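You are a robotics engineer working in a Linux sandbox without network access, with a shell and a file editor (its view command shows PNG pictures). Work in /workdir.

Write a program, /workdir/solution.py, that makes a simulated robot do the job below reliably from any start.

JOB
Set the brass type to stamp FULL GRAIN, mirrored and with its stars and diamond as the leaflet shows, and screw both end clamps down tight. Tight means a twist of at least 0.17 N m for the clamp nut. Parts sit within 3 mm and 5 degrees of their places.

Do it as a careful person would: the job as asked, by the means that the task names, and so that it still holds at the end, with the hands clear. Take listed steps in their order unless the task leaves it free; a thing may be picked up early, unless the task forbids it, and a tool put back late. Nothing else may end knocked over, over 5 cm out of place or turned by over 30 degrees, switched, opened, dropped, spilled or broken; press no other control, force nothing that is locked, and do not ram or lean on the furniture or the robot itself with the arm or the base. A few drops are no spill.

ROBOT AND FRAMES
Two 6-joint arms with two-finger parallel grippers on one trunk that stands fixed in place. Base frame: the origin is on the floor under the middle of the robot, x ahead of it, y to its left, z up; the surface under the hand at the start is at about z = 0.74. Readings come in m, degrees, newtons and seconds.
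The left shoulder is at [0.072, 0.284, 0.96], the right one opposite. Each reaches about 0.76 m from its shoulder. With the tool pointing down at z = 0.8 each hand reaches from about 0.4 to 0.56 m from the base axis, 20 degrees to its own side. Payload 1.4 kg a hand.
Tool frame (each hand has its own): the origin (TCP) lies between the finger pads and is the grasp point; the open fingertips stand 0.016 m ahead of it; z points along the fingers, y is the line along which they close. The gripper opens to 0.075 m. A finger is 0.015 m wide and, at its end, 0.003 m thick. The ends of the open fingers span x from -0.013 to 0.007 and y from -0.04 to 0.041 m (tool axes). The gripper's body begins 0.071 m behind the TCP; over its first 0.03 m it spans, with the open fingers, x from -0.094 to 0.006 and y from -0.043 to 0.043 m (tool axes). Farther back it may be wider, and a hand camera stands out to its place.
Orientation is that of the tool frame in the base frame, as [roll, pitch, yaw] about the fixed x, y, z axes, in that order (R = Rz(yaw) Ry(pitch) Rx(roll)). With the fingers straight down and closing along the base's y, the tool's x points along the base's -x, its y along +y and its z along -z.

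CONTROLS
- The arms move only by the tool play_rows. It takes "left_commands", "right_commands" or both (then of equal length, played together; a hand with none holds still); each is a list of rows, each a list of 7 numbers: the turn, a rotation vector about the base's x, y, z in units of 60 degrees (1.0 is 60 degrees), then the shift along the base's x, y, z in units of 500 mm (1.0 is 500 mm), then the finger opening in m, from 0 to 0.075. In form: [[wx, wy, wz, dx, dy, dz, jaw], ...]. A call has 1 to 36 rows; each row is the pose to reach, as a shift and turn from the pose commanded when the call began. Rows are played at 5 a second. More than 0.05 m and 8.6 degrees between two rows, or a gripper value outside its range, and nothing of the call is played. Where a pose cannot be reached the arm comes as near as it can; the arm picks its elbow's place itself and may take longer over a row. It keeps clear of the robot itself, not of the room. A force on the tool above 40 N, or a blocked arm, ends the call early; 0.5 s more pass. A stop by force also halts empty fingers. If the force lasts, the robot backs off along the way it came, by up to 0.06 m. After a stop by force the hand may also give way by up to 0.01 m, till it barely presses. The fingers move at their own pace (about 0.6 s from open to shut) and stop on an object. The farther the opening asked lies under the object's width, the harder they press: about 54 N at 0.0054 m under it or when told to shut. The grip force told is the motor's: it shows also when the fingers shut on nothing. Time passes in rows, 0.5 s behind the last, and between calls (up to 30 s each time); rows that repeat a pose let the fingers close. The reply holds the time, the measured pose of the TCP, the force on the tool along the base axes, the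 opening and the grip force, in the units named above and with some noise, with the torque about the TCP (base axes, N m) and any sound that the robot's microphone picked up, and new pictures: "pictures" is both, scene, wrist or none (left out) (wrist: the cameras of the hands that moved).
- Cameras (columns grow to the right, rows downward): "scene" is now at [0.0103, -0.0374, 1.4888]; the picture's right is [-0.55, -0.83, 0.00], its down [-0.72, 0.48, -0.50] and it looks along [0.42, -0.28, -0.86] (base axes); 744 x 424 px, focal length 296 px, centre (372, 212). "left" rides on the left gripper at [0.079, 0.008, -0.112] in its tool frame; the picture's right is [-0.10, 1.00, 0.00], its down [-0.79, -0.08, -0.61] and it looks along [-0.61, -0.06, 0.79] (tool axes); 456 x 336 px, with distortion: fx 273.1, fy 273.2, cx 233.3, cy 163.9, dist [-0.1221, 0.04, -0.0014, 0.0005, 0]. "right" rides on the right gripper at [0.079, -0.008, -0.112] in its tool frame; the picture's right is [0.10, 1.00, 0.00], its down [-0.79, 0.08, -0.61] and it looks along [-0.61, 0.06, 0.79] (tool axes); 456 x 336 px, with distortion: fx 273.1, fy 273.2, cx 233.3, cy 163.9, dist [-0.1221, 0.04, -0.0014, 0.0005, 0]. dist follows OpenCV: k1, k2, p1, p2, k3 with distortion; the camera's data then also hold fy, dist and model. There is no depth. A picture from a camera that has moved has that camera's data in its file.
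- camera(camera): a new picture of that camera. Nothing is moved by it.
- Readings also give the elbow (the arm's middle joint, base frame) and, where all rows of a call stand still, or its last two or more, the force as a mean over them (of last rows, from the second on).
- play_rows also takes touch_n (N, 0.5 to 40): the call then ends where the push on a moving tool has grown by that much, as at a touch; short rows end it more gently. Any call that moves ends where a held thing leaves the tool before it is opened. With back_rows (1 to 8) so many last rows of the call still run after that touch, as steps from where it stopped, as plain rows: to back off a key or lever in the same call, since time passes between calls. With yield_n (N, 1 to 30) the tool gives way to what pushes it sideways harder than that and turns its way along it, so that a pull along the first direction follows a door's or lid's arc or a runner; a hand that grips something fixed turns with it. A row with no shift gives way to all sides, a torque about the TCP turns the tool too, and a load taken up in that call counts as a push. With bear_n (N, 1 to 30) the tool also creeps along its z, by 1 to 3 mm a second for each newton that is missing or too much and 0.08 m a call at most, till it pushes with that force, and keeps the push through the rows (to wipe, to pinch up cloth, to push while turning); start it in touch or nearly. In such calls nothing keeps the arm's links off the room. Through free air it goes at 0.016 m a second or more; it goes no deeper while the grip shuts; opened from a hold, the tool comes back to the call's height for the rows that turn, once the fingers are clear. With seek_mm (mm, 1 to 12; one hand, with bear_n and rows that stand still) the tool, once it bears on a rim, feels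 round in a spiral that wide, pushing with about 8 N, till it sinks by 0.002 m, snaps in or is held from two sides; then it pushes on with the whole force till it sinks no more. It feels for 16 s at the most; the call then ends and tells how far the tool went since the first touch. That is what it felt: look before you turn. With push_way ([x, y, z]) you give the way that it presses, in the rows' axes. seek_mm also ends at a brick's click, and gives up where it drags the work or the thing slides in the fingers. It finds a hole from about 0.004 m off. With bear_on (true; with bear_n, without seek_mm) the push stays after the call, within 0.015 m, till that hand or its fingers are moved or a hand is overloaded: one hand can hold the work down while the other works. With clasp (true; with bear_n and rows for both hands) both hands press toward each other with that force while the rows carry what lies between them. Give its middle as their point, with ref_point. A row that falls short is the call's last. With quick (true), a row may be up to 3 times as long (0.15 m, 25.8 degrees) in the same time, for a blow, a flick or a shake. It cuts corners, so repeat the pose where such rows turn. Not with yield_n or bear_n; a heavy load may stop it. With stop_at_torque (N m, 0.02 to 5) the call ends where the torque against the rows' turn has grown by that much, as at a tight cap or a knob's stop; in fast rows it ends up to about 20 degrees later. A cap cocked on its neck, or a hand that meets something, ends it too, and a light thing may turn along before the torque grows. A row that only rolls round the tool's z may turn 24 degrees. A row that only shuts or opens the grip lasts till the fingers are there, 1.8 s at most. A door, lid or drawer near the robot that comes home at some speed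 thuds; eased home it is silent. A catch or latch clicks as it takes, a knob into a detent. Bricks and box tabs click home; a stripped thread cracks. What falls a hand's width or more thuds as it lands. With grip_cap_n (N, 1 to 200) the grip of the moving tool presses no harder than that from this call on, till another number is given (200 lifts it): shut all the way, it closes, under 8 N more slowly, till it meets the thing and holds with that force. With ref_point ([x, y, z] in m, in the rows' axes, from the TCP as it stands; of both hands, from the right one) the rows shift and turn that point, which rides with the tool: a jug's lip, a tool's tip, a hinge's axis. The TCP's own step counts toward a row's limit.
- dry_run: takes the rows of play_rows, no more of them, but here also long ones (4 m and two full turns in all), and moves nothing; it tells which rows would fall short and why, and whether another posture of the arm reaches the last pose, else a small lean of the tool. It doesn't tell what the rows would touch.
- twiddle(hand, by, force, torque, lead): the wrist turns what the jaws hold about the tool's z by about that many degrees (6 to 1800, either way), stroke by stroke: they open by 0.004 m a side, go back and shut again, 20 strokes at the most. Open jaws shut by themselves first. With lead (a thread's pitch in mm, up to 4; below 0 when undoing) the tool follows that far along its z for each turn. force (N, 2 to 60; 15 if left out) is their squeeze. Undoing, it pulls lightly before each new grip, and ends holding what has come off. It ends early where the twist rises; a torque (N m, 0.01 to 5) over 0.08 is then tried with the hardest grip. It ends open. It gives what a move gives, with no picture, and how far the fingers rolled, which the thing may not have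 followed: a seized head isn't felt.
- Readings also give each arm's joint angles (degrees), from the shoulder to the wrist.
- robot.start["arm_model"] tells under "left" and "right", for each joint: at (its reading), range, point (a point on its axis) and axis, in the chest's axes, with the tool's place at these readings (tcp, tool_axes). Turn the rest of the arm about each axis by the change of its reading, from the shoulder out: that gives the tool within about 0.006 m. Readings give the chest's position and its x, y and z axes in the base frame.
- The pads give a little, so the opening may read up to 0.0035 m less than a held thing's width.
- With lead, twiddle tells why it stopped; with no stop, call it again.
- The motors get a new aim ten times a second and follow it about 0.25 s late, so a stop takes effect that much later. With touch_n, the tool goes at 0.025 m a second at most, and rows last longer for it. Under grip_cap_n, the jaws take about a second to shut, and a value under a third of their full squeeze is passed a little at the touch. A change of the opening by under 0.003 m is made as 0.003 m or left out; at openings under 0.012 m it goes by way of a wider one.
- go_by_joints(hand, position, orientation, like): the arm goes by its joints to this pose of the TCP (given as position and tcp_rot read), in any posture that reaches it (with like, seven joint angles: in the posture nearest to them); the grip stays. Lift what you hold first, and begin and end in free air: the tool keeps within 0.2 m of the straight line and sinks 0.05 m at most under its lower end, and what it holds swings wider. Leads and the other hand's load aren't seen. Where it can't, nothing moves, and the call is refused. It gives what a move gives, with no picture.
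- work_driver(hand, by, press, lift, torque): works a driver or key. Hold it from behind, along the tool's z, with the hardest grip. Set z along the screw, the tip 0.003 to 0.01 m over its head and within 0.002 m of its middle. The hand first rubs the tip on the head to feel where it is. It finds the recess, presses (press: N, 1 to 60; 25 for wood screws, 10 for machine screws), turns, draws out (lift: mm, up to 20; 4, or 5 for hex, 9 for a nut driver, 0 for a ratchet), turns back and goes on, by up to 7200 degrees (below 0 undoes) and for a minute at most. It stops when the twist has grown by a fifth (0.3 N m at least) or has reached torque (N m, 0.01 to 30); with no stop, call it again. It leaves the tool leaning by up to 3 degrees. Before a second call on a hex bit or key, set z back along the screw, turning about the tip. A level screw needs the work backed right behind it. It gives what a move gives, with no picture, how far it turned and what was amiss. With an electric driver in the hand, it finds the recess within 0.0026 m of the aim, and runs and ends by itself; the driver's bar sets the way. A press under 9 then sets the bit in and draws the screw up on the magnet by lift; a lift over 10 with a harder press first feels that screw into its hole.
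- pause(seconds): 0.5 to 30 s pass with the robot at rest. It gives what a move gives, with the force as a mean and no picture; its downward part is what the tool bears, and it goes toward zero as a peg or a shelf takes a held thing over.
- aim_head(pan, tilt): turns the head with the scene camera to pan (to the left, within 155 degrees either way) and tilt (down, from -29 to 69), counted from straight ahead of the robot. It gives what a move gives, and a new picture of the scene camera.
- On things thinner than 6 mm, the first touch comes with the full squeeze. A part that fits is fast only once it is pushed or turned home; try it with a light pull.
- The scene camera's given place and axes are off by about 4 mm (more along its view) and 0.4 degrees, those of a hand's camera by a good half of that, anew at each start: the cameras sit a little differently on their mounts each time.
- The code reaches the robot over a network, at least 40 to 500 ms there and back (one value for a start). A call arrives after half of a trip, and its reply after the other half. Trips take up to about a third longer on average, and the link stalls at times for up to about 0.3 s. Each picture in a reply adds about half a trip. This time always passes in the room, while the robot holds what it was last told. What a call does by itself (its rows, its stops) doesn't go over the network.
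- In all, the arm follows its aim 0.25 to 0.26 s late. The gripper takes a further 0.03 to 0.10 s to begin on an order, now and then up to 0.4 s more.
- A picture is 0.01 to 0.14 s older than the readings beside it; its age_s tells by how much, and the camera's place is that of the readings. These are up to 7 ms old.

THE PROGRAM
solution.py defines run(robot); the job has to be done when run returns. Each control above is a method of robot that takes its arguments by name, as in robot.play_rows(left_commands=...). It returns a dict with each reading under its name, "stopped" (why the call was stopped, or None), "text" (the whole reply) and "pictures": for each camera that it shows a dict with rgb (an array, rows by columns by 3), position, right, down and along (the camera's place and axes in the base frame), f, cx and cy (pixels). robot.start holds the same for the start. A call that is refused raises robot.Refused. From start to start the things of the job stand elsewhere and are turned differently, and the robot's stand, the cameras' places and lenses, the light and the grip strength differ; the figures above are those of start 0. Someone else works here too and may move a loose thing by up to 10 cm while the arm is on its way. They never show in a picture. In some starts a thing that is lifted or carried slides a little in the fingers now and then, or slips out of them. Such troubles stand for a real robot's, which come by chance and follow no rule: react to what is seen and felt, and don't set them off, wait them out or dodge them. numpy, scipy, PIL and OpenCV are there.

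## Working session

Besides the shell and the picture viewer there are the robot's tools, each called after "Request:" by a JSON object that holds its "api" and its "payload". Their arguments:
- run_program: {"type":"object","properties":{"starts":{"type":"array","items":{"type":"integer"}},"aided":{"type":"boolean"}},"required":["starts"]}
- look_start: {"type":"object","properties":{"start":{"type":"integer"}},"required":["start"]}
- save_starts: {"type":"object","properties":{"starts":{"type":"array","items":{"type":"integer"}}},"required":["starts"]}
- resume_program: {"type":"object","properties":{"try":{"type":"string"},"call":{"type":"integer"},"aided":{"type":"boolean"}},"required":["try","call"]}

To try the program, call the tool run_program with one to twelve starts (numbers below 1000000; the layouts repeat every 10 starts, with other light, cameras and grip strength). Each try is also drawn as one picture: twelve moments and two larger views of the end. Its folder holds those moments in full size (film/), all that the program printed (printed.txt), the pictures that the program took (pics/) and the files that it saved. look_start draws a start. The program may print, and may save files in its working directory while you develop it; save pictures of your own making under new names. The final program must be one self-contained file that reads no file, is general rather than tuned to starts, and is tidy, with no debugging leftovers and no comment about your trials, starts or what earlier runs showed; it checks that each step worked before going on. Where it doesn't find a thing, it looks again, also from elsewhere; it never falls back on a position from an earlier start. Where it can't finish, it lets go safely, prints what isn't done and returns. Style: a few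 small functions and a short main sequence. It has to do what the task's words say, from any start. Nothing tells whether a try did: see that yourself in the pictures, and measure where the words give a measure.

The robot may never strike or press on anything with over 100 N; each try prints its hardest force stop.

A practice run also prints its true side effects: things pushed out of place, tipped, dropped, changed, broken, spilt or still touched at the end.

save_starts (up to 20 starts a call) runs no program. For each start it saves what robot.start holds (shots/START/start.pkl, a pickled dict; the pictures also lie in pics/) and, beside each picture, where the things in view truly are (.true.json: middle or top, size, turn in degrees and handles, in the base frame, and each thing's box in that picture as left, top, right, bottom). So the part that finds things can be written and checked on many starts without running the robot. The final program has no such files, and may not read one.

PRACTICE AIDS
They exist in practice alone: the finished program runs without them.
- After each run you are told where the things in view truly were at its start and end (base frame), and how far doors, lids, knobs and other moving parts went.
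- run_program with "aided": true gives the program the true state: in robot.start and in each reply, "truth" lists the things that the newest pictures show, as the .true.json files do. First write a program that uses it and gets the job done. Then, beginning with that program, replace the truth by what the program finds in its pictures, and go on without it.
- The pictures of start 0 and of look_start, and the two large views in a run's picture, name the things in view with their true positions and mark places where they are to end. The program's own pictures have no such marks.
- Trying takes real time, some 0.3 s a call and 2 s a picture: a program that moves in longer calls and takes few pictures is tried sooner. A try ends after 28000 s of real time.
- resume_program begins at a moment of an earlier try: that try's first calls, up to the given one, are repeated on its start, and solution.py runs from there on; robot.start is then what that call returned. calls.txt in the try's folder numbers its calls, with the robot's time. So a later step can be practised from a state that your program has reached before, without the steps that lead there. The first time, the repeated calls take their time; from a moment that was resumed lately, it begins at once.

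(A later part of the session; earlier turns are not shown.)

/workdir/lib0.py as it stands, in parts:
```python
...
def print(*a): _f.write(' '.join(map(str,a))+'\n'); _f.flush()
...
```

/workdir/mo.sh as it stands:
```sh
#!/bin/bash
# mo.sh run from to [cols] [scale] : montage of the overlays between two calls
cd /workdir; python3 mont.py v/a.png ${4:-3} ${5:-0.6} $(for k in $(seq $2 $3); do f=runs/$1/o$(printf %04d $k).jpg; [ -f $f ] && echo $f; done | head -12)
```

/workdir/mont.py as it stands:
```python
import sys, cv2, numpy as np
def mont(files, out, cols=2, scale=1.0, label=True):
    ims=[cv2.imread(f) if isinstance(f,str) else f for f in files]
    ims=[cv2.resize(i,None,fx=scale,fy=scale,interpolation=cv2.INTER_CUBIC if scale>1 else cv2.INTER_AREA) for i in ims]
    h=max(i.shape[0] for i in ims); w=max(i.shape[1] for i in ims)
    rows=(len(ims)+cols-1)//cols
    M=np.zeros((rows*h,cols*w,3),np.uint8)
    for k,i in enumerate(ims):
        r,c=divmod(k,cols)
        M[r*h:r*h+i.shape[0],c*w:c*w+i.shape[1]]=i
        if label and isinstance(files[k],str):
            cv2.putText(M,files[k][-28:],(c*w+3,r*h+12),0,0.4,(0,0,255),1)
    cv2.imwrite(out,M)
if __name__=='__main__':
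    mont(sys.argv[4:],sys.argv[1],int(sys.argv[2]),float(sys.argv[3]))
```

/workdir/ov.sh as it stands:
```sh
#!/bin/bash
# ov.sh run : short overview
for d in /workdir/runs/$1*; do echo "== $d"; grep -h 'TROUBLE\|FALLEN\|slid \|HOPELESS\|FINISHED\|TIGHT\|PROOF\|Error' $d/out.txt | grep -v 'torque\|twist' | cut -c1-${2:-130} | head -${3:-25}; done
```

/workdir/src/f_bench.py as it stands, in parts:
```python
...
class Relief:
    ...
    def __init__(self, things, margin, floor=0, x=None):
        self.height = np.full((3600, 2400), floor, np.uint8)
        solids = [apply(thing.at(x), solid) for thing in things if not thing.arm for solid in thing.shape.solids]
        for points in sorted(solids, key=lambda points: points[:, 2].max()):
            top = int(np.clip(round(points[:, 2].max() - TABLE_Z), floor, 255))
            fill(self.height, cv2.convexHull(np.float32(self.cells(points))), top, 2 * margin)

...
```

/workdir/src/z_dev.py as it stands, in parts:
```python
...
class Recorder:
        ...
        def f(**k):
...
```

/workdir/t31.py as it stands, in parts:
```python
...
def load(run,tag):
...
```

Request:
{"api": "run_program", "payload": {"starts": [5010,5121,5232,5343,5454,5565,5676,5787,5898,5909]}}

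```text
start 5010: the program ran to its end; ended at 1882 s after 830 calls; force stops 0; side effects: none; picture: runs/064_start5010/film.png
truly, at the start (base frame, m): star type middle [0.466, -0.489, 0.752], turned 50.0 degrees; letter f type middle [0.455, -0.358, 0.752], turned -21.0 degrees; letter u type middle [0.447, -0.411, 0.752], turned 26.0 degrees; letter l type middle [0.528, -0.453, 0.752], turned 178.0 degrees; diamond type middle [0.567, -0.426, 0.752], turned 19.0 degrees; letter g type middle [0.512, -0.384, 0.752], turned 122.0 degrees; letter r type middle [0.284, -0.656, 0.752], turned 58.0 degrees; letter a type middle [0.45, -0.192, 0.752], turned -11.0 degrees; letter i type middle [0.541, -0.32, 0.752], turned 4.0 degrees; letter n type middle [0.305, -0.292, 0.752], turned 91.0 degrees; star type middle [0.391, -0.585, 0.752], turned 142.0 degrees; end clamp middle [0.519, -0.038, 0.757], turned 89.0 degrees; end clamp middle [0.606, -0.112, 0.757], turned 107.0 degrees; clamp nut middle [0.602, -0.238, 0.751], turned 23.0 degrees; clamp nut middle [0.563, -0.283, 0.751], turned 113.0 degrees; letter o type middle [0.25, -0.44, 0.761], turned -135.0 degrees
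truly, at the end (base frame, m): star type middle [0.476, -0.259, 0.786], turned -135.0 degrees; letter f type middle [0.383, -0.353, 0.786], turned -135.0 degrees; letter u type middle [0.392, -0.344, 0.786], turned -135.0 degrees; letter l type middle [0.401, -0.334, 0.786], turned -135.0 degrees; letter l type middle [0.411, -0.324, 0.786], turned -135.0 degrees; diamond type middle [0.418, -0.317, 0.786], turned 45.0 degrees; letter g type middle [0.427, -0.308, 0.786], turned -135.0 degrees; letter r type middle [0.438, -0.298, 0.786], turned -135.0 degrees; letter a type middle [0.449, -0.286, 0.786], turned -136.0 degrees; letter i type middle [0.458, -0.277, 0.786], turned 46.0 degrees; letter n type middle [0.467, -0.269, 0.786], turned -135.0 degrees; star type middle [0.373, -0.362, 0.786], turned -135.0 degrees; end clamp middle [0.498, -0.237, 0.769], turned 45.0 degrees; end clamp middle [0.35, -0.385, 0.769], turned -136.0 degrees; clamp nut middle [0.507, -0.228, 0.769], turned 54.0 degrees; clamp nut middle [0.341, -0.394, 0.769], turned -33.0 degrees

start 5121: the program ran to its end; ended at 2409 s after 1004 calls; force stops 0; side effects: none; picture: runs/064_start5121/film.png
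truly, at the start (base frame, m): star type middle [0.559, 0.121, 0.752], turned 118.0 degrees; letter f type middle [0.428, -0.053, 0.752], turned 165.0 degrees; letter u type middle [0.369, -0.027, 0.752], turned -67.0 degrees; letter l type middle [0.479, -0.405, 0.752], turned 83.0 degrees; letter l type middle [0.624, -0.21, 0.752], turned 116.0 degrees; diamond type middle [0.603, -0.175, 0.752], turned 95.0 degrees; letter g type middle [0.409, -0.403, 0.752], turned -113.0 degrees; letter r type middle [0.388, 0.117, 0.752], turned 91.0 degrees; letter a type middle [0.37, 0.048, 0.752], turned -52.0 degrees; letter i type middle [0.281, -0.154, 0.752], turned 62.0 degrees; letter n type middle [0.571, 0.009, 0.752], turned 63.0 degrees; star type middle [0.551, -0.079, 0.752], turned 126.0 degrees; end clamp middle [0.36, 0.261, 0.757], turned -14.0 degrees; end clamp middle [0.625, -0.045, 0.757], turned -169.0 degrees; clamp nut middle [0.448, 0.222, 0.751], turned -60.0 degrees; clamp nut middle [0.626, -0.124, 0.751], turned -42.0 degrees
truly, at the end (base frame, m): star type middle [0.47, 0.102, 0.786], turned 90.0 degrees; letter f type middle [0.47, -0.029, 0.786], turned -90.0 degrees; letter u type middle [0.47, -0.015, 0.786], turned -90.0 degrees; letter l type middle [0.47, -0.002, 0.786], turned -90.0 degrees; letter l type middle [0.47, 0.011, 0.786], turned -90.0 degrees; diamond type middle [0.47, 0.022, 0.786], turned 90.0 degrees; letter g type middle [0.47, 0.034, 0.786], turned -90.0 degrees; letter r type middle [0.47, 0.05, 0.786], turned -90.0 degrees; letter a type middle [0.47, 0.066, 0.786], turned -90.0 degrees; letter i type middle [0.47, 0.078, 0.786], turned 90.0 degrees; letter n type middle [0.47, 0.089, 0.786], turned 90.0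 degrees; star type middle [0.47, -0.041, 0.786], turned 90.0 degrees; end clamp middle [0.47, -0.076, 0.769], turned -90.0 degrees; end clamp middle [0.47, 0.135, 0.769], turned 90.0 degrees; clamp nut middle [0.47, -0.088, 0.769], turned -166.0 degrees; clamp nut middle [0.47, 0.147, 0.769], turned 20.0 degrees

start 5232: the program ran to its end; ended at 1964 s after 894 calls; force stops 0; side effects: none; picture: runs/064_start5232/film.png
truly, at the start (base frame, m): star type middle [0.617, 0.07, 0.752], turned -69.0 degrees; letter f type middle [0.567, 0.049, 0.752], turned -22.0 degrees; letter u type middle [0.634, -0.067, 0.752], turned 11.0 degrees; letter l type middle [0.534, -0.048, 0.752], turned 121.0 degrees; letter l type middle [0.639, -0.223, 0.752], turned 54.0 degrees; diamond type middle [0.395, -0.156, 0.752], turned -178.0 degrees; letter g type middle [0.561, -0.107, 0.752], turned -55.0 degrees; letter r type middle [0.385, -0.069, 0.752], turned 10.0 degrees; letter a type middle [0.615, -0.304, 0.752], turned -70.0 degrees; letter i type middle [0.366, -0.326, 0.752], turned 149.0 degrees; letter n type middle [0.253, -0.238, 0.752], turned 97.0 degrees; star type middle [0.364, -0.234, 0.752], turned -142.0 degrees; end clamp middle [0.461, 0.164, 0.757], turned -34.0 degrees; end clamp middle [0.538, 0.127, 0.757], turned -68.0 degrees; clamp nut middle [0.394, 0.274, 0.751], turned -112.0 degrees; clamp nut middle [0.33, 0.05, 0.751], turned -140.0 degrees
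truly, at the end (base frame, m): star type middle [0.47, 0.051, 0.786], turned -90.0 degrees; letter f type middle [0.47, -0.08, 0.786], turned -90.0 degrees; letter u type middle [0.47, -0.067, 0.786], turned -90.0 degrees; letter l type middle [0.47, -0.053, 0.786], turned -90.0 degrees; letter l type middle [0.47, -0.04, 0.786], turned -90.0 degrees; diamond type middle [0.47, -0.029, 0.786], turned -90.0 degrees; letter g type middle [0.47, -0.017, 0.786], turned -90.0 degrees; letter r type middle [0.47, -0.002, 0.786], turned -90.0 degrees; letter a type middle [0.47, 0.014, 0.786], turned -90.0 degrees; letter i type middle [0.47, 0.026, 0.786], turned -90.0 degrees; letter n type middle [0.47, 0.037, 0.786], turned 90.0 degrees; star type middle [0.47, -0.093, 0.786], turned -90.0 degrees; end clamp middle [0.47, 0.085, 0.769], turned 90.0 degrees; end clamp middle [0.47, -0.125, 0.769], turned -90.0 degrees; clamp nut middle [0.47, 0.097, 0.769], turned -36.0 degrees; clamp nut middle [0.47, -0.138, 0.769], turned 114.0 degrees

start 5343: the program ran to its end; ended at 2251 s after 1002 calls; force stops 0; side effects: none; picture: runs/064_start5343/film.png
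truly, at the start (base frame, m): star type middle [0.611, 0.107, 0.752], turned -45.0 degrees; letter f type middle [0.353, -0.252, 0.752], turned 140.0 degrees; letter u type middle [0.353, -0.18, 0.752], turned 128.0 degrees; letter l type middle [0.416, 0.015, 0.752], turned 135.0 degrees; letter l type middle [0.597, 0.032, 0.752], turned -156.0 degrees; diamond type middle [0.493, -0.338, 0.752], turned -80.0 degrees; letter g type middle [0.336, -0.067, 0.752], turned 25.0 degrees; letter r type middle [0.567, -0.033, 0.752], turned 8.0 degrees; letter a type middle [0.694, -0.236, 0.752], turned -83.0 degrees; letter i type middle [0.672, -0.297, 0.752], turned 120.0 degrees; letter n type middle [0.695, -0.074, 0.752], turned 55.0 degrees; star type middle [0.646, -0.003, 0.752], turned 96.0 degrees; end clamp middle [0.466, 0.336, 0.757], turned -126.0 degrees; end clamp middle [0.429, 0.173, 0.757], turned -151.0 degrees; clamp nut middle [0.449, 0.067, 0.751], turned -95.0 degrees; clamp nut middle [0.465, 0.253, 0.751], turned 9.0 degrees
truly, at the end (base frame, m): star type middle [0.52, 0.103, 0.786], turned -90.0 degrees; letter f type middle [0.52, -0.028, 0.786], turned -90.0 degrees; letter u type middle [0.52, -0.014, 0.786], turned -90.0 degrees; letter l type middle [0.52, 0.013, 0.786], turned -90.0 degrees; letter l type middle [0.52, -0.001, 0.786], turned -90.0 degrees; letter g type middle [0.52, 0.036, 0.786], turned -90.0 degrees; letter r type middle [0.52, 0.051, 0.786], turned -90.0 degrees; letter a type middle [0.52, 0.067, 0.786], turned -90.0 degrees; letter i type middle [0.52, 0.079, 0.786], turned -90.0 degrees; letter n type middle [0.52, 0.09, 0.786], turned -90.0 degrees; star type middle [0.52, -0.04, 0.786], turned 90.0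 degrees; end clamp middle [0.52, 0.135, 0.769], turned 91.0 degrees; end clamp middle [0.52, -0.075, 0.769], turned -89.0 degrees; clamp nut middle [0.52, -0.088, 0.769], turned -159.0 degrees; clamp nut middle [0.52, 0.147, 0.769], turned 81.0 degrees; painted tab middle [0.482, 0.438, 0.757], turned -85.0 degrees

start 5454: the program ran to its end; ended at 2069 s after 905 calls; force stops 0; side effects: none; picture: runs/064_start5454/film.png
truly, at the start (base frame, m): star type middle [0.085, -0.542, 0.752], turned 28.0 degrees; letter u type middle [0.354, -0.408, 0.752], turned -67.0 degrees; letter l type middle [0.354, -0.194, 0.752], turned -22.0 degrees; letter l type middle [0.243, -0.213, 0.752], turned 112.0 degrees; diamond type middle [0.359, -0.516, 0.752], turned 163.0 degrees; letter g type middle [0.428, -0.475, 0.752], turned 60.0 degrees; letter r type middle [0.564, -0.356, 0.752], turned -86.0 degrees; letter a type middle [0.284, -0.299, 0.752], turned -139.0 degrees; letter i type middle [0.231, -0.33, 0.752], turned 40.0 degrees; star type middle [0.223, -0.166, 0.752], turned 174.0 degrees; end clamp middle [0.656, -0.111, 0.757], turned 43.0 degrees; end clamp middle [0.445, -0.354, 0.757], turned -3.0 degrees; clamp nut middle [0.5, -0.294, 0.751], turned -175.0 degrees; clamp nut middle [0.51, -0.098, 0.751], turned 47.0 degrees; letter e type middle [0.28, -0.485, 0.761], turned -133.0 degrees; letter t type middle [0.259, -0.508, 0.761], turned -133.0 degrees
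truly, at the end (base frame, m): star type middle [0.338, -0.327, 0.786], turned -135.0 degrees; letter f type middle [0.347, -0.318, 0.786], turned -135.0 degrees; letter u type middle [0.357, -0.308, 0.786], turned -135.0 degrees; letter l type middle [0.376, -0.289, 0.786], turned -135.0 degrees; letter l type middle [0.366, -0.299, 0.786], turned -135.0 degrees; diamond type middle [0.383, -0.282, 0.786], turned -135.0 degrees; letter g type middle [0.392, -0.273, 0.786], turned -135.0 degrees; letter r type middle [0.403, -0.262, 0.786], turned -135.0 degrees; letter a type middle [0.414, -0.251, 0.786], turned -135.0 degrees; letter i type middle [0.423, -0.243, 0.786], turned 45.0 degrees; letter n type middle [0.43, -0.235, 0.786], turned 45.0 degrees; star type middle [0.44, -0.225, 0.786], turned -135.0 degrees; end clamp middle [0.315, -0.35, 0.769], turned -135.0 degrees; end clamp middle [0.463, -0.202, 0.769], turned 45.0 degrees; clamp nut middle [0.306, -0.359, 0.769], turned 36.0 degrees; clamp nut middle [0.472, -0.193, 0.769], turned 76.0 degrees

start 5565: the program ran to its end; ended at 2225 s after 927 calls; force stops 0; side effects: none; picture: runs/064_start5565/film.png
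truly, at the start (base frame, m): letter f type middle [0.618, -0.285, 0.752], turned -20.0 degrees; letter u type middle [0.27, -0.109, 0.752], turned 11.0 degrees; letter l type middle [0.354, -0.109, 0.752], turned 88.0 degrees; letter l type middle [0.544, -0.336, 0.752], turned -155.0 degrees; diamond type middle [0.389, -0.007, 0.752], turned 54.0 degrees; letter g type middle [0.547, 0.012, 0.752], turned -124.0 degrees; letter r type middle [0.619, 0.003, 0.752], turned 175.0 degrees; letter a type middle [0.4, -0.073, 0.752], turned -89.0 degrees; letter i type middle [0.364, -0.229, 0.752], turned 123.0 degrees; letter n type middle [0.374, -0.281, 0.752], turned 146.0 degrees; star type middle [0.623, -0.237, 0.752], turned 78.0 degrees; end clamp middle [0.463, 0.262, 0.757], turned 162.0 degrees; end clamp middle [0.591, 0.08, 0.757], turned -66.0 degrees; clamp nut middle [0.393, 0.079, 0.751], turned -24.0 degrees; clamp nut middle [0.318, -0.032, 0.751], turned 54.0 degrees; letter o type middle [0.438, -0.184, 0.761], turned -90.0 degrees
truly, at the end (base frame, m): star type middle [0.47, -0.042, 0.786], turned 90.0 degrees; letter f type middle [0.47, -0.029, 0.786], turned -90.0 degrees; letter u type middle [0.47, -0.016, 0.786], turned -90.0 degrees; letter l type middle [0.47, 0.011, 0.786], turned -90.0 degrees; letter l type middle [0.47, -0.002, 0.786], turned -90.0 degrees; diamond type middle [0.47, 0.022, 0.786], turned 90.0 degrees; letter g type middle [0.47, 0.034, 0.786], turned -90.0 degrees; letter r type middle [0.47, 0.049, 0.786], turned -90.0 degrees; letter a type middle [0.47, 0.065, 0.786], turned -90.0 degrees; letter i type middle [0.47, 0.077, 0.786], turned 90.0 degrees; letter n type middle [0.47, 0.088, 0.786], turned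 -90.0 degrees; star type middle [0.47, 0.102, 0.786], turned 90.0 degrees; end clamp middle [0.471, 0.135, 0.769], turned 90.0 degrees; end clamp middle [0.47, -0.076, 0.769], turned -90.0 degrees; clamp nut middle [0.47, 0.147, 0.769], turned 49.0 degrees; clamp nut middle [0.47, -0.088, 0.769], turned -53.0 degrees

start 5676: the program ran to its end; ended at 2774 s after 995 calls; force stops 1, the hardest at 40 N; side effects: none; picture: runs/064_start5676/film.png
truly, at the start (base frame, m): star type middle [0.617, 0.022, 0.752], turned 5.0 degrees; letter f type middle [0.567, -0.01, 0.752], turned 24.0 degrees; letter u type middle [0.617, -0.244, 0.752], turned 112.0 degrees; letter l type middle [0.541, 0.094, 0.752], turned 119.0 degrees; letter l type middle [0.39, 0.083, 0.752], turned 138.0 degrees; diamond type middle [0.532, 0.18, 0.752], turned 112.0 degrees; letter g type middle [0.386, -0.068, 0.752], turned -100.0 degrees; letter r type middle [0.624, -0.142, 0.752], turned -31.0 degrees; letter a type middle [0.512, -0.093, 0.752], turned -153.0 degrees; letter i type middle [0.72, -0.214, 0.752], turned -80.0 degrees; letter n type middle [0.25, -0.224, 0.752], turned -4.0 degrees; star type middle [0.366, -0.349, 0.752], turned 36.0 degrees; end clamp middle [0.369, 0.193, 0.757], turned -89.0 degrees; end clamp middle [0.625, -0.044, 0.757], turned 97.0 degrees; clamp nut middle [0.379, -0.018, 0.751], turned 162.0 degrees; clamp nut middle [0.522, 0.237, 0.751], turned 141.0 degrees
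truly, at the end (base frame, m): star type middle [0.617, 0.022, 0.752], turned 5.0 degrees; letter f type middle [0.567, -0.01, 0.752], turned 24.0 degrees; letter u type middle [0.616, -0.244, 0.752], turned 112.0 degrees; letter l type middle [0.541, 0.094, 0.752], turned 119.0 degrees; letter l type middle [0.39, 0.083, 0.752], turned 138.0 degrees; diamond type middle [0.532, 0.18, 0.752], turned 112.0 degrees; letter g type middle [0.386, -0.068, 0.752], turned -100.0 degrees; letter r type middle [0.623, -0.137, 0.752], turned -15.0 degrees; letter a type middle [0.512, -0.093, 0.752], turned -153.0 degrees; letter i type middle [0.374, 0.005, 0.752], turned -105.0 degrees; letter n type middle [0.25, -0.224, 0.752], turned -4.0 degrees; star type middle [0.366, -0.349, 0.752], turned 36.0 degrees; end clamp middle [0.304, 0.232, 0.757], turned -79.0 degrees; end clamp middle [0.625, -0.042, 0.757], turned 95.0 degrees; clamp nut middle [0.379, -0.018, 0.751], turned 162.0 degrees; clamp nut middle [0.522, 0.237, 0.751], turned 141.0 degrees
Not finished: the part slipped out of the fingers. Still to be fitted: ['star', 'F', 'U', 'L', 'L', 'diamond', 'G', 'R', 'A', 'I', 'N', 'star', 'clamp', 'clamp', 'nut', 'nut'].

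start 5787: the program ran to its end; ended at 2344 s after 972 calls; force stops 0; side effects: none; picture: runs/064_start5787/film.png
truly, at the start (base frame, m): star type middle [0.594, -0.141, 0.752], turned -39.0 degrees; letter f type middle [0.64, -0.09, 0.752], turned 145.0 degrees; letter u type middle [0.345, -0.205, 0.752], turned 112.0 degrees; letter l type middle [0.612, 0.055, 0.752], turned 159.0 degrees; letter l type middle [0.382, 0.011, 0.752], turned 171.0 degrees; diamond type middle [0.532, -0.013, 0.752], turned -3.0 degrees; letter g type middle [0.531, -0.163, 0.752], turned -172.0 degrees; letter r type middle [0.331, -0.087, 0.752], turned -87.0 degrees; letter a type middle [0.482, -0.142, 0.752], turned 73.0 degrees; letter i type middle [0.33, -0.167, 0.752], turned -115.0 degrees; letter n type middle [0.31, 0.011, 0.752], turned 154.0 degrees; star type middle [0.409, -0.104, 0.752], turned -111.0 degrees; end clamp middle [0.504, 0.288, 0.757], turned 83.0 degrees; end clamp middle [0.584, 0.118, 0.757], turned -163.0 degrees; clamp nut middle [0.275, 0.117, 0.751], turned 62.0 degrees; clamp nut middle [0.553, 0.22, 0.751], turned -44.0 degrees
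truly, at the end (base frame, m): star type middle [0.47, -0.042, 0.786], turned 91.0 degrees; letter f type middle [0.47, -0.029, 0.786], turned -90.0 degrees; letter u type middle [0.47, -0.015, 0.786], turned -90.0 degrees; letter l type middle [0.47, -0.002, 0.786], turned -90.0 degrees; letter l type middle [0.47, 0.011, 0.786], turned -90.0 degrees; diamond type middle [0.47, 0.022, 0.786], turned -90.0 degrees; letter g type middle [0.47, 0.034, 0.786], turned -90.0 degrees; letter r type middle [0.47, 0.05, 0.786], turned -90.0 degrees; letter a type middle [0.47, 0.065, 0.786], turned -90.0 degrees; letter i type middle [0.47, 0.077, 0.786], turned -90.0 degrees; letter n type middle [0.47, 0.089, 0.786], turned 90.0 degrees; star type middle [0.47, 0.102, 0.786], turned -90.0 degrees; end clamp middle [0.47, 0.135, 0.769], turned 91.0 degrees; end clamp middle [0.469, -0.076, 0.769], turned -90.0 degrees; clamp nut middle [0.47, -0.088, 0.769], turned -90.0 degrees; clamp nut middle [0.47, 0.147, 0.769], turned 33.0 degrees

start 5898: the program ran to its end; ended at 2334 s after 1038 calls; force stops 0; side effects: none; picture: runs/064_start5898/film.png
truly, at the start (base frame, m): star type middle [0.644, -0.081, 0.752], turned -28.0 degrees; letter f type middle [0.389, -0.01, 0.752], turned 156.0 degrees; letter u type middle [0.534, -0.035, 0.752], turned 103.0 degrees; letter l type middle [0.566, 0.192, 0.752], turned 153.0 degrees; letter l type middle [0.73, -0.244, 0.752], turned 118.0 degrees; diamond type middle [0.374, -0.223, 0.752], turned 24.0 degrees; letter g type middle [0.565, 0.009, 0.752], turned 46.0 degrees; letter r type middle [0.512, -0.39, 0.752], turned 53.0 degrees; letter a type middle [0.67, -0.124, 0.752],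 turned -3.0 degrees; letter i type middle [0.378, -0.356, 0.752], turned -178.0 degrees; letter n type middle [0.584, -0.324, 0.752], turned -143.0 degrees; star type middle [0.339, -0.111, 0.752], turned -118.0 degrees; end clamp middle [0.365, -0.053, 0.757], turned 10.0 degrees; end clamp middle [0.57, 0.082, 0.757], turned 68.0 degrees; clamp nut middle [0.628, 0.078, 0.751], turned -68.0 degrees; clamp nut middle [0.395, 0.052, 0.751], turned -172.0 degrees
truly, at the end (base frame, m): star type middle [0.47, 0.102, 0.786], turned 90.0 degrees; letter f type middle [0.47, -0.029, 0.786], turned -90.0 degrees; letter u type middle [0.47, -0.015, 0.786], turned -90.0 degrees; letter l type middle [0.47, 0.012, 0.786], turned -90.0 degrees; letter l type middle [0.47, -0.002, 0.786], turned -90.0 degrees; diamond type middle [0.47, 0.023, 0.786], turned 90.0 degrees; letter g type middle [0.47, 0.035, 0.786], turned -90.0 degrees; letter r type middle [0.47, 0.05, 0.786], turned -90.0 degrees; letter a type middle [0.47, 0.066, 0.786], turned -90.0 degrees; letter i type middle [0.47, 0.078, 0.786], turned -90.0 degrees; letter n type middle [0.47, 0.089, 0.786], turned -90.0 degrees; star type middle [0.47, -0.041, 0.786], turned -90.0 degrees; end clamp middle [0.47, -0.075, 0.769], turned -90.0 degrees; end clamp middle [0.471, 0.135, 0.769], turned 90.0 degrees; clamp nut middle [0.47, -0.088, 0.769], turned -174.0 degrees; clamp nut middle [0.47, 0.147, 0.769], turned 21.0 degrees

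start 5909: the program ran to its end; ended at 1963 s after 871 calls; force stops 0; side effects: none; picture: runs/064_start5909/film.png
truly, at the start (base frame, m): star type middle [0.613, -0.129, 0.752], turned 134.0 degrees; letter f type middle [0.381, -0.212, 0.752], turned -94.0 degrees; letter u type middle [0.635, -0.264, 0.752], turned 141.0 degrees; letter l type middle [0.354, -0.114, 0.752], turned -10.0 degrees; letter l type middle [0.538, -0.357, 0.752], turned -114.0 degrees; diamond type middle [0.621, 0.113, 0.752], turned 149.0 degrees; letter g type middle [0.572, 0.042, 0.752], turned -166.0 degrees; letter r type middle [0.636, -0.18, 0.752], turned -79.0 degrees; letter a type middle [0.333, -0.014, 0.752], turned -124.0 degrees; letter i type middle [0.49, -0.348, 0.752], turned 121.0 degrees; letter n type middle [0.546, -0.057, 0.752], turned 66.0 degrees; star type middle [0.616, -0.318, 0.752], turned -19.0 degrees; end clamp middle [0.427, 0.336, 0.757], turned -90.0 degrees; end clamp middle [0.505, 0.272, 0.757], turned -61.0 degrees; clamp nut middle [0.596, 0.179, 0.751], turned -20.0 degrees; clamp nut middle [0.398, 0.14, 0.751], turned -130.0 degrees
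truly, at the end (base frame, m): star type middle [0.47, 0.102, 0.786], turned -90.0 degrees; letter f type middle [0.47, -0.03, 0.786], turned -90.0 degrees; letter u type middle [0.47, -0.017, 0.786], turned -90.0 degrees; letter l type middle [0.47, 0.01, 0.786], turned -90.0 degrees; letter l type middle [0.47, -0.003, 0.786], turned -90.0 degrees; diamond type middle [0.47, 0.021, 0.786], turned 90.0 degrees; letter g type middle [0.47, 0.034, 0.786], turned -90.0 degrees; letter r type middle [0.47, 0.049, 0.786], turned -90.0 degrees; letter a type middle [0.47, 0.065, 0.786], turned -90.0 degrees; letter i type middle [0.47, 0.077, 0.786], turned -90.0 degrees; letter n type middle [0.47, 0.088, 0.786], turned 90.0 degrees; star type middle [0.47, -0.043, 0.786], turned 90.0 degrees; end clamp middle [0.47, 0.135, 0.769], turned 91.0 degrees; end clamp middle [0.47, -0.075, 0.769], turned -90.0 degrees; clamp nut middle [0.47, 0.147, 0.769], turned 52.0 degrees; clamp nut middle [0.47, -0.088, 0.769], turned 120.0 degrees
```

```bash
cd /workdir; ./ov.sh 064 150 14 | grep -v TIGHT | sed 's/np.float32//; s/TROUBLE Trouble/T/'
```

```text
== /workdir/runs/064_start5010
[826] PROOF [] [0.5, 0.6, 0.9, 0.6, 0.1, 0.2, 0.1, 0.5, 0.2, -0.8, -1.0, -1.8, 0.0, -0.0, 0.5, -0.2]
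[826] FINISHED
== /workdir/runs/064_start5121
[94] T('the F has slid in the fingers')
[95] T('the part slipped out of the fingers')
[298] T('the G is not where it was')
[548] T('the part slipped out of the fingers')
[821] T('the nut is not where it was')
[1000] PROOF [] [1.0, 0.0, -0.0, -0.0, -0.2, -0.3, -0.5, -0.5, -0.3, -0.5, -0.8, -0.9, 0.0, -0.0, 0.2, -0.2]
[1000] FINISHED
== /workdir/runs/064_start5232
[371] T('the part slipped out of the fingers')
[387] FALLEN A 0.9616071 [377.77 -66.76 748.  ] [1. 0. 0.] -21.418979922022064
[889] PROOF [] [1.8, 1.5, 1.7, 1.7, 1.3, 1.5, 1.1, 1.4, 1.4, 1.6, 0.9, 1.1, -0.0, -0.0, 0.3, -0.4]
[889] FINISHED
== /workdir/runs/064_start5343
[62] FALLEN N 0.9617766 [697.46 -72.75 740.  ] [0. 0. 1.] -127.03522691330336
[137] T('the U is not where it was')
[577] T('the clamp does not go down into its place')
[997] PROOF [] [-0.7, -0.7, -0.7, -0.7, -1.1, -1.1, -1.4, -1.4, -1.3, -1.7, -1.8, -1.6, -0.0, -0.0, 0.2, -0.2]
[997] FINISHED
== /workdir/runs/064_start5454
[539] T('the hand does not get to the clamp')
[577] T('the hand does not get to the clamp')
[901] PROOF [] [0.6, 0.6, 0.8, 0.2, -0.0, 0.0, 0.0, 0.2, 0.3, 0.4, 0.1, -0.5, -0.0, -0.0, 0.3, 0.0]
[901] FINISHED
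== /workdir/runs/064_start5565
[356] T('the fingers missed the A')
[528] T('the clamp cannot be brought over its place')
[884] T('stopped in row 5 (left hand): the held thing left the tool; the commanded pose is now the measured one')
[923] PROOF [] [0.2, -0.7, -0.7, -0.9, -1.1, -0.8, -1.2, -1.2, -0.9, -0.9, -1.3, -1.7, 0.0, -0.0, 0.5, -0.5]
[923] FINISHED
== /workdir/runs/064_start5676
[699] FALLEN star 0.38049787 [635.3  -90.7  739.33] [-0.9   0.34  0.28] 160.35840948368818
[718] FALLEN star 0.34939936 [ 646.37 -125.38  761.72] [-0.17 -0.49 -0.85] 50.193664687491015
[728] T('the part slipped out of the fingers')
[741] FALLEN star 0.4020356 [ 706.67 -211.36  747.83] [ 0.58 -0.72  0.39] -128.29565900792917
[756] T('there is no clear way')
[805] FALLEN star 0.36682335 [ 757.49 -238.79  749.69] [-0.87 -0.32 -0.37] -76.98171384186557
[806] T('stopped in row 22 (right hand): the force on the tool passed its limit at 40 N (the readings are from after the stop); the comm
[824] FALLEN star 0.38616228 [ 488.67 -120.58  750.61] [ 0.53  0.85 -0.02] 132.1947219054295
[832] T('the part slipped out of the fingers')
[863] FALLEN star 0.37556353 [ 487.79 -121.38  750.29] [-0.54 -0.84 -0.09] -47.9946555686325
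[873] T('the part slipped out of the fingers')
[888] FALLEN star 0.3683416 [ 503.78 -108.89  745.33] [-0.    0.91 -0.41] -70.23844109833702
[897] T('the part slipped out of the fingers')
[912] FALLEN star 0.40695918 [ 495.21 -127.16  747.83] [-0.38  0.71 -0.6 ] -172.89770951431555
== /workdir/runs/064_start5787
[216] T('the part slipped out of the fingers')
[232] FALLEN L 0.95347357 [403.14 -53.83 746.5 ] [-1.  0.  0.] 139.32157966997477
[266] FALLEN L 0.9625912 [375.17  17.01 746.5 ] [-1.  0.  0.] -11.543108948962528
[591] T('the clamp does not go down into its place')
[791] T('stopped in row 6 (right hand): the held thing left the tool; the commanded pose is now the measured one')
[968] PROOF [] [0.6, 0.5, 0.6, 0.6, 0.1, 0.5, 0.2, 0.2, 0.0, 0.1, -0.3, -0.4, -0.0, 0.0, 0.4, -0.1]
[968] FINISHED
== /workdir/runs/064_start5898
[47] FALLEN L 0.8583512 [ 730.7  -241.27  740.  ] [0. 0. 1.] 119.53162490435412
[149] T('the part slipped out of the fingers')
[166] FALLEN L 0.9380237 [524.49 185.4  746.5 ] [1. 0. 0.] 76.63590480860684
[199] FALLEN L 0.96053946 [381.1   11.23 746.5 ] [1. 0. 0.] 15.155087073816498
[455] T('the part slipped out of the fingers')
[471] FALLEN A 0.9632424 [413.57   0.65 748.  ] [-1.  0.  0.] 156.86013095605452
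[657] T('the clamp has slid in the fingers')
[1034] PROOF [] [0.2, 0.0, -0.3, -0.3, -0.4, -0.7, -0.7, -0.7, -0.6, -0.2, -1.0, -0.9, 0.0, 0.0, 0.2, -0.2]
[1034] FINISHED
== /workdir/runs/064_start5909
[681] T('the nut is not where it was')
[867] PROOF [] [2.0, 1.4, 1.7, 1.3, 1.0, 0.9, 0.2, 0.2, 0.4, 0.6, -0.1, -0.1, 0.0, 0.0, 0.3, -0.3]
[867] FINISHED
```

```bash
cd /workdir; grep -v 'align\|slide\|down \|look [a-z]* [0-9.]*s *\(holder\)\?\( \?[a-zA-Z]*\*\)\? *$' runs/064_start5676/out.txt | cut -c1-150 | head -50; ./mo.sh 064_start5676 1 60 3 0.55
```

```text
[16] CHECKPOINT 0
[27] VOTES [ 364.25 -351.47  744.  ] 4.978678 5
[29] look right 3.3s +O
[37] look right 1.9s holder board?
[37] VOTES [ 521.47 -307.49  744.  ] 3.3604336 5
[41] look right 7.4s holder +T +O +E +R
[43] look right 3.2s O?
[53] look right 1.3s O?
[55] look right 2.4s holder O?
[55] VOTES [ 439.47 -304.91  753.  ] 1.9097649 5
[59] look right 2.6s O?
[61] look right 4.3s O?
[63] look right 3.5s holder O?
[65] look right 1.7s O?
[67] look right 1.2s O?
[69] look right 2.0s holder O?
[69] VOTES [ 530.19 -309.96  744.  ] 2.8514416 5
[71] look right 1.4s holder O?
[73] look right 1.8s O?
[75] look right 0.3s O?
[77] look right 1.6s holder O?
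[77] VOTES [ 519.07 -308.94  747.  ] 2.466116 5
[81] look right 1.5s O?
[87] look right 0.9s O?
[90] VOTES [ 596.1  -227.81  750.  ] 3.871461 5
[94] look right 2.3s O?
[99] look right 1.4s O?
[101] VOTES [ 595.46 -275.16  750.  ] 4.742783 5
[105] look right 6.1s holder +clamp
[107] look right 5.2s holder +R
[111] look left 2.2s holder +A
[116] VOTES [ 499.89 -116.25  750.  ] 2.561668 5
[120] look right 4.6s holder +star
[125] look left 2.8s holder +G
[132] VOTES [ 498.32 -116.02  747.  ] 2.7192302 5
[142] look right 3.2s holder R?
[142] VOTES [471.54 -20.94 792.  ] 0.04301961 5
[157] VOTES [624.66 -77.19 744.  ] 2.5848513 5
[172] VOTES [639.35 -80.61 744.  ] 3.936763 5
[197] VOTES [ 400.97 -194.17  744.  ] 1.7373424 5
[209] VOTES [ 403.61 -200.79  744.  ] 1.4003184 5
[226] VOTES [ 591.12 -266.19  759.  ] 3.7448542 5
[239] look right 0.4s O?
[241] VOTES [ 601.75 -204.37  771.  ] 3.904045 5
[253] VOTES [ 721.66 -212.95  750.  ] 4.7146354 5
[262] look right 3.7s U? R?
[264] look right 2.1s E?
[270] VOTES [ 714.59 -215.47  750.  ] 4.816121 5
[272] look right 2.2s holder R?
[276] look right 6.7s holder E?
```

View /workdir/v/a.png

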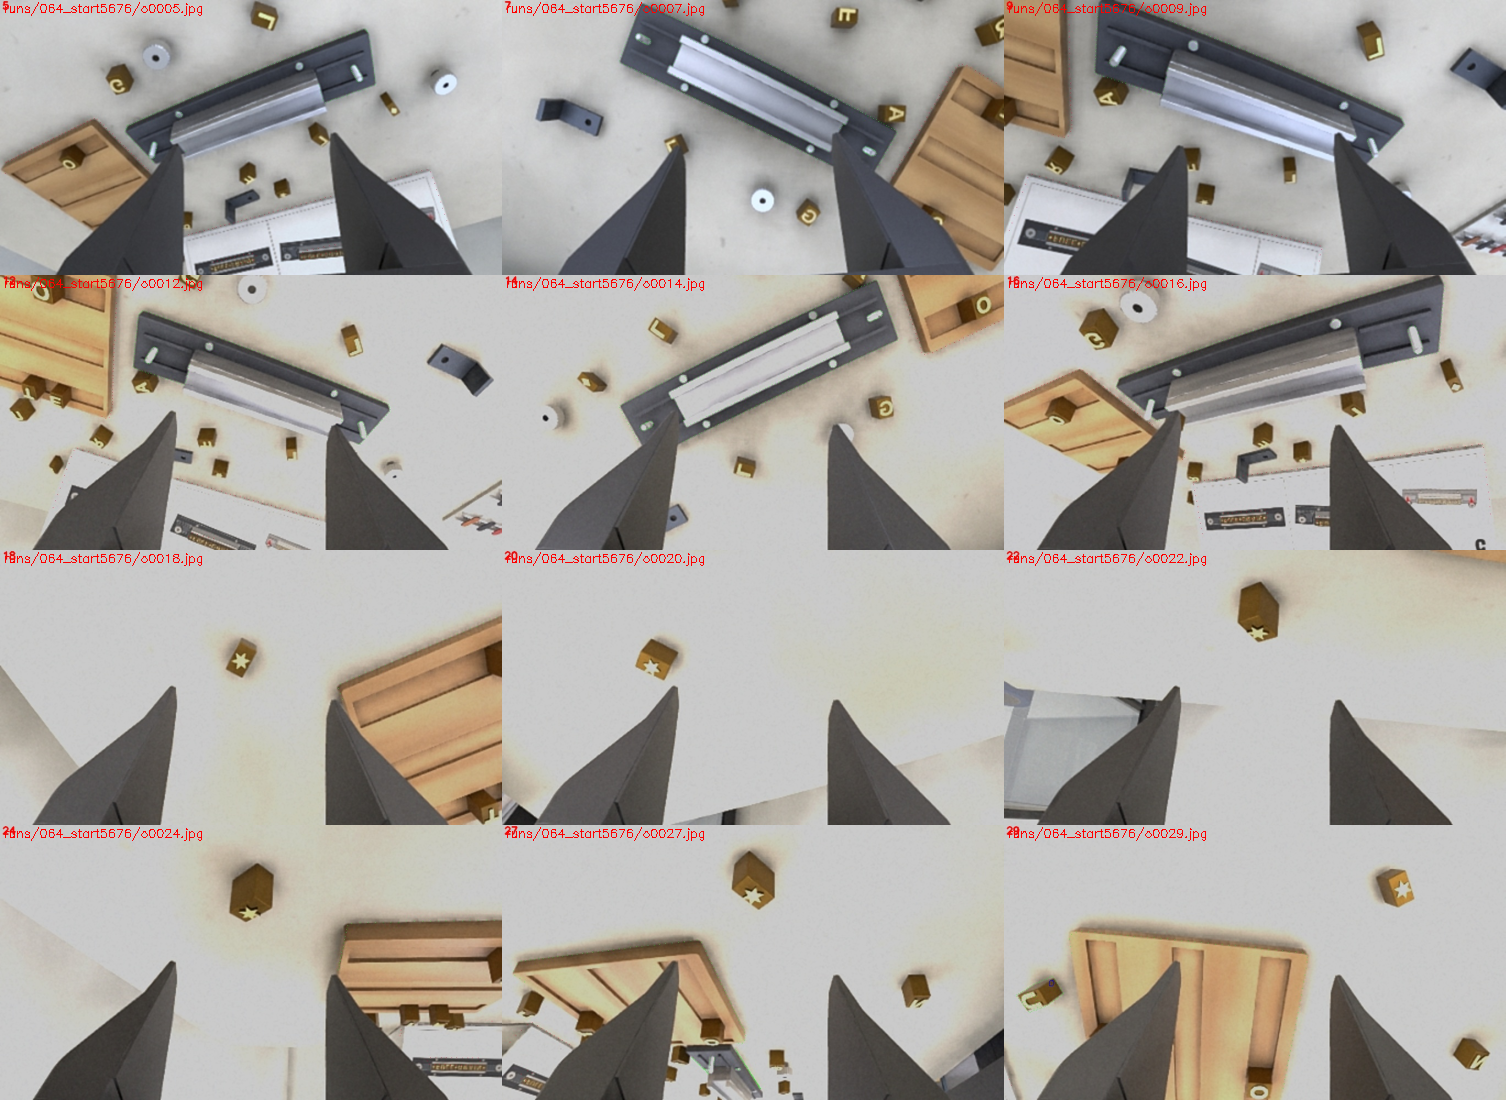

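```bash
cd /workdir; cat > t54.py <<'P'
import pickle,numpy as np,cv2,glob
rows=[]
for run in sorted(glob.glob('runs/0[56][0-9]_start*')):
    if int(run.split('start')[1])<1000: continue
    try: calls=pickle.load(open(run+'/calls.pkl','rb'))
    except Exception: continue
    if len(calls)<600: continue
    for s in 'left','right':
        ims=[r['pictures'][s]['rgb'][:170] for n,k,r in calls if n=='camera' and k['camera']==s][:40]
        t=np.array([np.median(f[f.sum(1)>=np.percentile(f.sum(1),65)],0) for im in ims for f in [im.reshape(-1,3).astype(int)]])
        clip=np.array([(im.max(2)>=252).mean() for im in ims])
        rows.append((np.median(t,0).max(),run[5:],s,np.median(t,0),t.max(1).min(),t.max(),np.median(clip).round(2),clip.max().round(2)))
rows.sort(key=lambda r:-r[0])
for r in rows[:10]+rows[-4:]: print(*r[1:])
print(len(rows))
calls=pickle.load(open('runs/064_start5676/calls.pkl','rb'))
cv2.imwrite('v/a.png',np.vstack([np.hstack([calls[i][2]['pictures']['right']['rgb'][:240,:,::-1] for i in ii]) for ii in ((12,14,18),(24,27,29))]))
P
python3 t54.py; ls shots | wc -l
```

```text
064_start5676 right [255. 255. 255.] 255.0 255.0 0.64 0.93
064_start5454 right [254. 244. 214.] 214.0 255.0 0.23 0.62
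059_start3134 right [247.5 222.5 191. ] 217.0 255.0 0.13 0.66
059_start3101 left [245.  223.  200.5] 197.0 255.0 0.1 0.62
059_start3112 right [233.5 217.5 194.5] 167.0 253.0 0.07 0.21
062_start4010 left [231. 213. 181.] 216.0 247.0 0.0 0.11
064_start5010 left [220. 204. 176.] 219.0 232.0 0.0 0.0
059_start3134 left [218. 202. 180.] 200.0 231.0 0.0 0.01
057_start2065 left [217. 204. 180.] 196.0 229.0 0.0 0.06
064_start5676 left [217.  201.5 183.5] 193.0 253.0 0.0 0.21
062_start4121 left [156.5 140.5 120. ] 127.0 179.0 0.0 0.0
062_start4909 right [156.  145.5 127. ] 136.0 176.0 0.0 0.0
064_start5909 left [156. 154. 141.] 137.0 181.0 0.0 0.0
057_start2077 left [154.  154.5 140.5] 136.0 174.0 0.0 0.0
70
35
```

View /workdir/v/a.png

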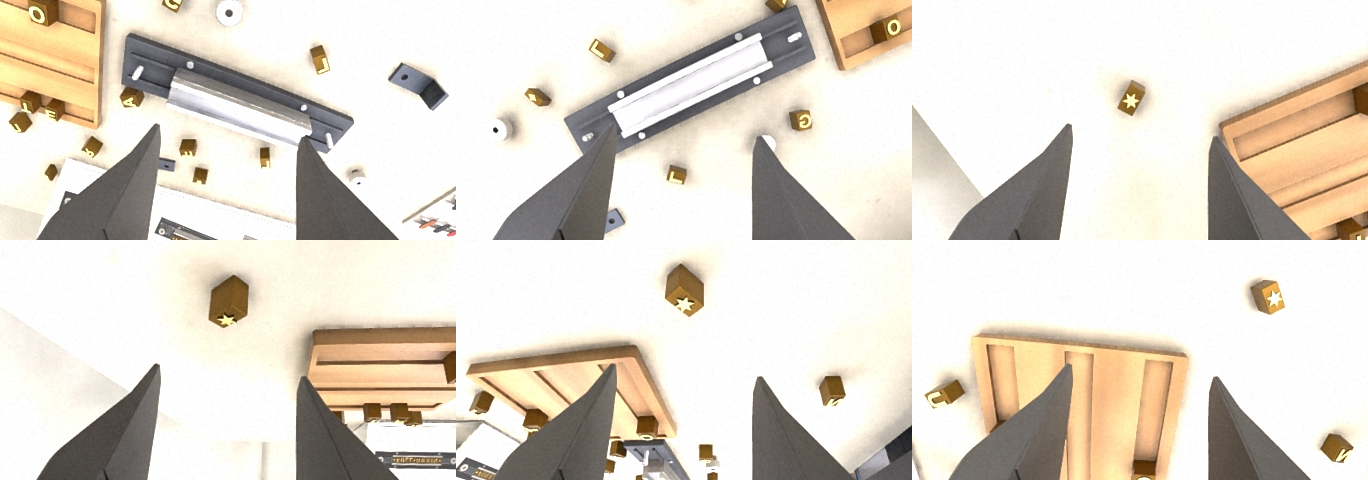

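Request:
{"api": "save_starts", "payload": {"starts": [6000,6001,6002,6003,6004,6005,6006,6007,6008,6009,6010,6011,6012,6013,6014,6015,6016,6017,6018,6019]}}

```text
shots/6000: start.pkl, pics/000_scene.true.json, pics/000_right.true.json, pics/000_left.true.json
shots/6001: start.pkl, pics/000_scene.true.json, pics/000_right.true.json, pics/000_left.true.json
shots/6002: start.pkl, pics/000_scene.true.json, pics/000_right.true.json, pics/000_left.true.json
shots/6003: start.pkl, pics/000_scene.true.json, pics/000_right.true.json, pics/000_left.true.json
shots/6004: start.pkl, pics/000_scene.true.json, pics/000_right.true.json, pics/000_left.true.json
shots/6005: start.pkl, pics/000_scene.true.json, pics/000_right.true.json, pics/000_left.true.json
shots/6006: start.pkl, pics/000_scene.true.json, pics/000_right.true.json, pics/000_left.true.json
shots/6007: start.pkl, pics/000_scene.true.json, pics/000_right.true.json, pics/000_left.true.json
shots/6008: start.pkl, pics/000_scene.true.json, pics/000_right.true.json, pics/000_left.true.json
shots/6009: start.pkl, pics/000_scene.true.json, pics/000_right.true.json, pics/000_left.true.json
shots/6010: start.pkl, pics/000_scene.true.json, pics/000_right.true.json, pics/000_left.true.json
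shots/6011: start.pkl, pics/000_scene.true.json, pics/000_right.true.json, pics/000_left.true.json
shots/6012: start.pkl, pics/000_scene.true.json, pics/000_right.true.json, pics/000_left.true.json
shots/6013: start.pkl, pics/000_scene.true.json, pics/000_right.true.json, pics/000_left.true.json
shots/6014: start.pkl, pics/000_scene.true.json, pics/000_right.true.json, pics/000_left.true.json
shots/6015: start.pkl, pics/000_scene.true.json, pics/000_right.true.json, pics/000_left.true.json
shots/6016: start.pkl, pics/000_scene.true.json, pics/000_right.true.json, pics/000_left.true.json
shots/6017: start.pkl, pics/000_scene.true.json, pics/000_right.true.json, pics/000_left.true.json
shots/6018: start.pkl, pics/000_scene.true.json, pics/000_right.true.json, pics/000_left.true.json
shots/6019: start.pkl, pics/000_scene.true.json, pics/000_right.true.json, pics/000_left.true.json
```

Request:
{"api": "save_starts", "payload": {"starts": [6020,6021,6022,6023,6024,6025,6026,6027,6028,6029,6030,6031,6032,6033,6034,6035,6036,6037,6038,6039]}}

```text
shots/6020: start.pkl, pics/000_scene.true.json, pics/000_right.true.json, pics/000_left.true.json
shots/6021: start.pkl, pics/000_scene.true.json, pics/000_right.true.json, pics/000_left.true.json
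shots/6022: start.pkl, pics/000_scene.true.json, pics/000_right.true.json, pics/000_left.true.json
shots/6023: start.pkl, pics/000_scene.true.json, pics/000_right.true.json, pics/000_left.true.json
shots/6024: start.pkl, pics/000_scene.true.json, pics/000_right.true.json, pics/000_left.true.json
shots/6025: start.pkl, pics/000_scene.true.json, pics/000_right.true.json, pics/000_left.true.json
shots/6026: start.pkl, pics/000_scene.true.json, pics/000_right.true.json, pics/000_left.true.json
shots/6027: start.pkl, pics/000_scene.true.json, pics/000_right.true.json, pics/000_left.true.json
shots/6028: start.pkl, pics/000_scene.true.json, pics/000_right.true.json, pics/000_left.true.json
shots/6029: start.pkl, pics/000_scene.true.json, pics/000_right.true.json, pics/000_left.true.json
shots/6030: start.pkl, pics/000_scene.true.json, pics/000_right.true.json, pics/000_left.true.json
shots/6031: start.pkl, pics/000_scene.true.json, pics/000_right.true.json, pics/000_left.true.json
shots/6032: start.pkl, pics/000_scene.true.json, pics/000_right.true.json, pics/000_left.true.json
shots/6033: start.pkl, pics/000_scene.true.json, pics/000_right.true.json, pics/000_left.true.json
shots/6034: start.pkl, pics/000_scene.true.json, pics/000_right.true.json, pics/000_left.true.json
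shots/6035: start.pkl, pics/000_scene.true.json, pics/000_right.true.json, pics/000_left.true.json
shots/6036: start.pkl, pics/000_scene.true.json, pics/000_right.true.json, pics/000_left.true.json
shots/6037: start.pkl, pics/000_scene.true.json, pics/000_right.true.json, pics/000_left.true.json
shots/6038: start.pkl, pics/000_scene.true.json, pics/000_right.true.json, pics/000_left.true.json
shots/6039: start.pkl, pics/000_scene.true.json, pics/000_right.true.json, pics/000_left.true.json
```

Request:
{"api": "save_starts", "payload": {"starts": [6040,6041,6042,6043,6044,6045,6046,6047,6048,6049,6050,6051,6052,6053,6054,6055,6056,6057,6058,6059]}}

```text
shots/6040: start.pkl, pics/000_scene.true.json, pics/000_right.true.json, pics/000_left.true.json
shots/6041: start.pkl, pics/000_scene.true.json, pics/000_right.true.json, pics/000_left.true.json
shots/6042: start.pkl, pics/000_scene.true.json, pics/000_right.true.json, pics/000_left.true.json
shots/6043: start.pkl, pics/000_scene.true.json, pics/000_right.true.json, pics/000_left.true.json
shots/6044: start.pkl, pics/000_scene.true.json, pics/000_right.true.json, pics/000_left.true.json
shots/6045: start.pkl, pics/000_scene.true.json, pics/000_right.true.json, pics/000_left.true.json
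shots/6046: start.pkl, pics/000_scene.true.json, pics/000_right.true.json, pics/000_left.true.json
shots/6047: start.pkl, pics/000_scene.true.json, pics/000_right.true.json, pics/000_left.true.json
shots/6048: start.pkl, pics/000_scene.true.json, pics/000_right.true.json, pics/000_left.true.json
shots/6049: start.pkl, pics/000_scene.true.json, pics/000_right.true.json, pics/000_left.true.json
shots/6050: start.pkl, pics/000_scene.true.json, pics/000_right.true.json, pics/000_left.true.json
shots/6051: start.pkl, pics/000_scene.true.json, pics/000_right.true.json, pics/000_left.true.json
shots/6052: start.pkl, pics/000_scene.true.json, pics/000_right.true.json, pics/000_left.true.json
shots/6053: start.pkl, pics/000_scene.true.json, pics/000_right.true.json, pics/000_left.true.json
shots/6054: start.pkl, pics/000_scene.true.json, pics/000_right.true.json, pics/000_left.true.json
shots/6055: start.pkl, pics/000_scene.true.json, pics/000_right.true.json, pics/000_left.true.json
shots/6056: start.pkl, pics/000_scene.true.json, pics/000_right.true.json, pics/000_left.true.json
shots/6057: start.pkl, pics/000_scene.true.json, pics/000_right.true.json, pics/000_left.true.json
shots/6058: start.pkl, pics/000_scene.true.json, pics/000_right.true.json, pics/000_left.true.json
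shots/6059: start.pkl, pics/000_scene.true.json, pics/000_right.true.json, pics/000_left.true.json
```

```bash
cd /workdir; cat > t55.py <<'P'
import pickle,numpy as np,cv2,glob
S={}
for d in glob.glob('shots/*/start.pkl'): S[d.split('/')[1]]=pickle.load(open(d,'rb'))['pictures']
import os
if not os.path.exists('starts.pkl'):
    R={}
    for run in sorted(glob.glob('runs/0[56][0-9]_start*')):
        n=run.split('start')[1]
        if int(n)<1000 or n in R: continue
        calls=pickle.load(open(run+'/calls.pkl','rb'))
        if len(calls)<600 or calls[0][2]['time']>1: continue
        R[n]=(calls[0][2],[r['pictures']['scene'] for nm,k,r in calls if nm=='camera' and k['camera']=='scene'][0])
    pickle.dump(R,open('starts.pkl','wb'))
for n,(s,_) in pickle.load(open('starts.pkl','rb')).items(): S[n]=s['pictures']
for cam in 'scene','left','right':
    rows=[]
    for n,p in S.items():
        im=p[cam]['rgb']; im=im[:200] if cam!='scene' else im[120:300,220:520]
        f=im.reshape(-1,3).astype(int); t=np.median(f[f.sum(1)>=np.percentile(f.sum(1),60)],0)
        rows.append((t.sum(),n,t.astype(int).tolist(),round(float((f.max(1)>=252).mean()),2)))
    rows.sort(reverse=True); print(cam,len(rows),[r[1:] for r in rows[:7]],'...',[r[1:] for r in rows[-3:]], 'median',rows[len(rows)//2][2])
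P
python3 t55.py
```

```text
Traceback (most recent call last):
  File "/workdir/t55.py", line 10, in <module>
    calls=pickle.load(open(run+'/calls.pkl','rb'))
                      ~~~~^^^^^^^^^^^^^^^^^^^^^^^
FileNotFoundError: [Errno 2] No such file or directory: 'runs/053_start2001/calls.pkl'
```

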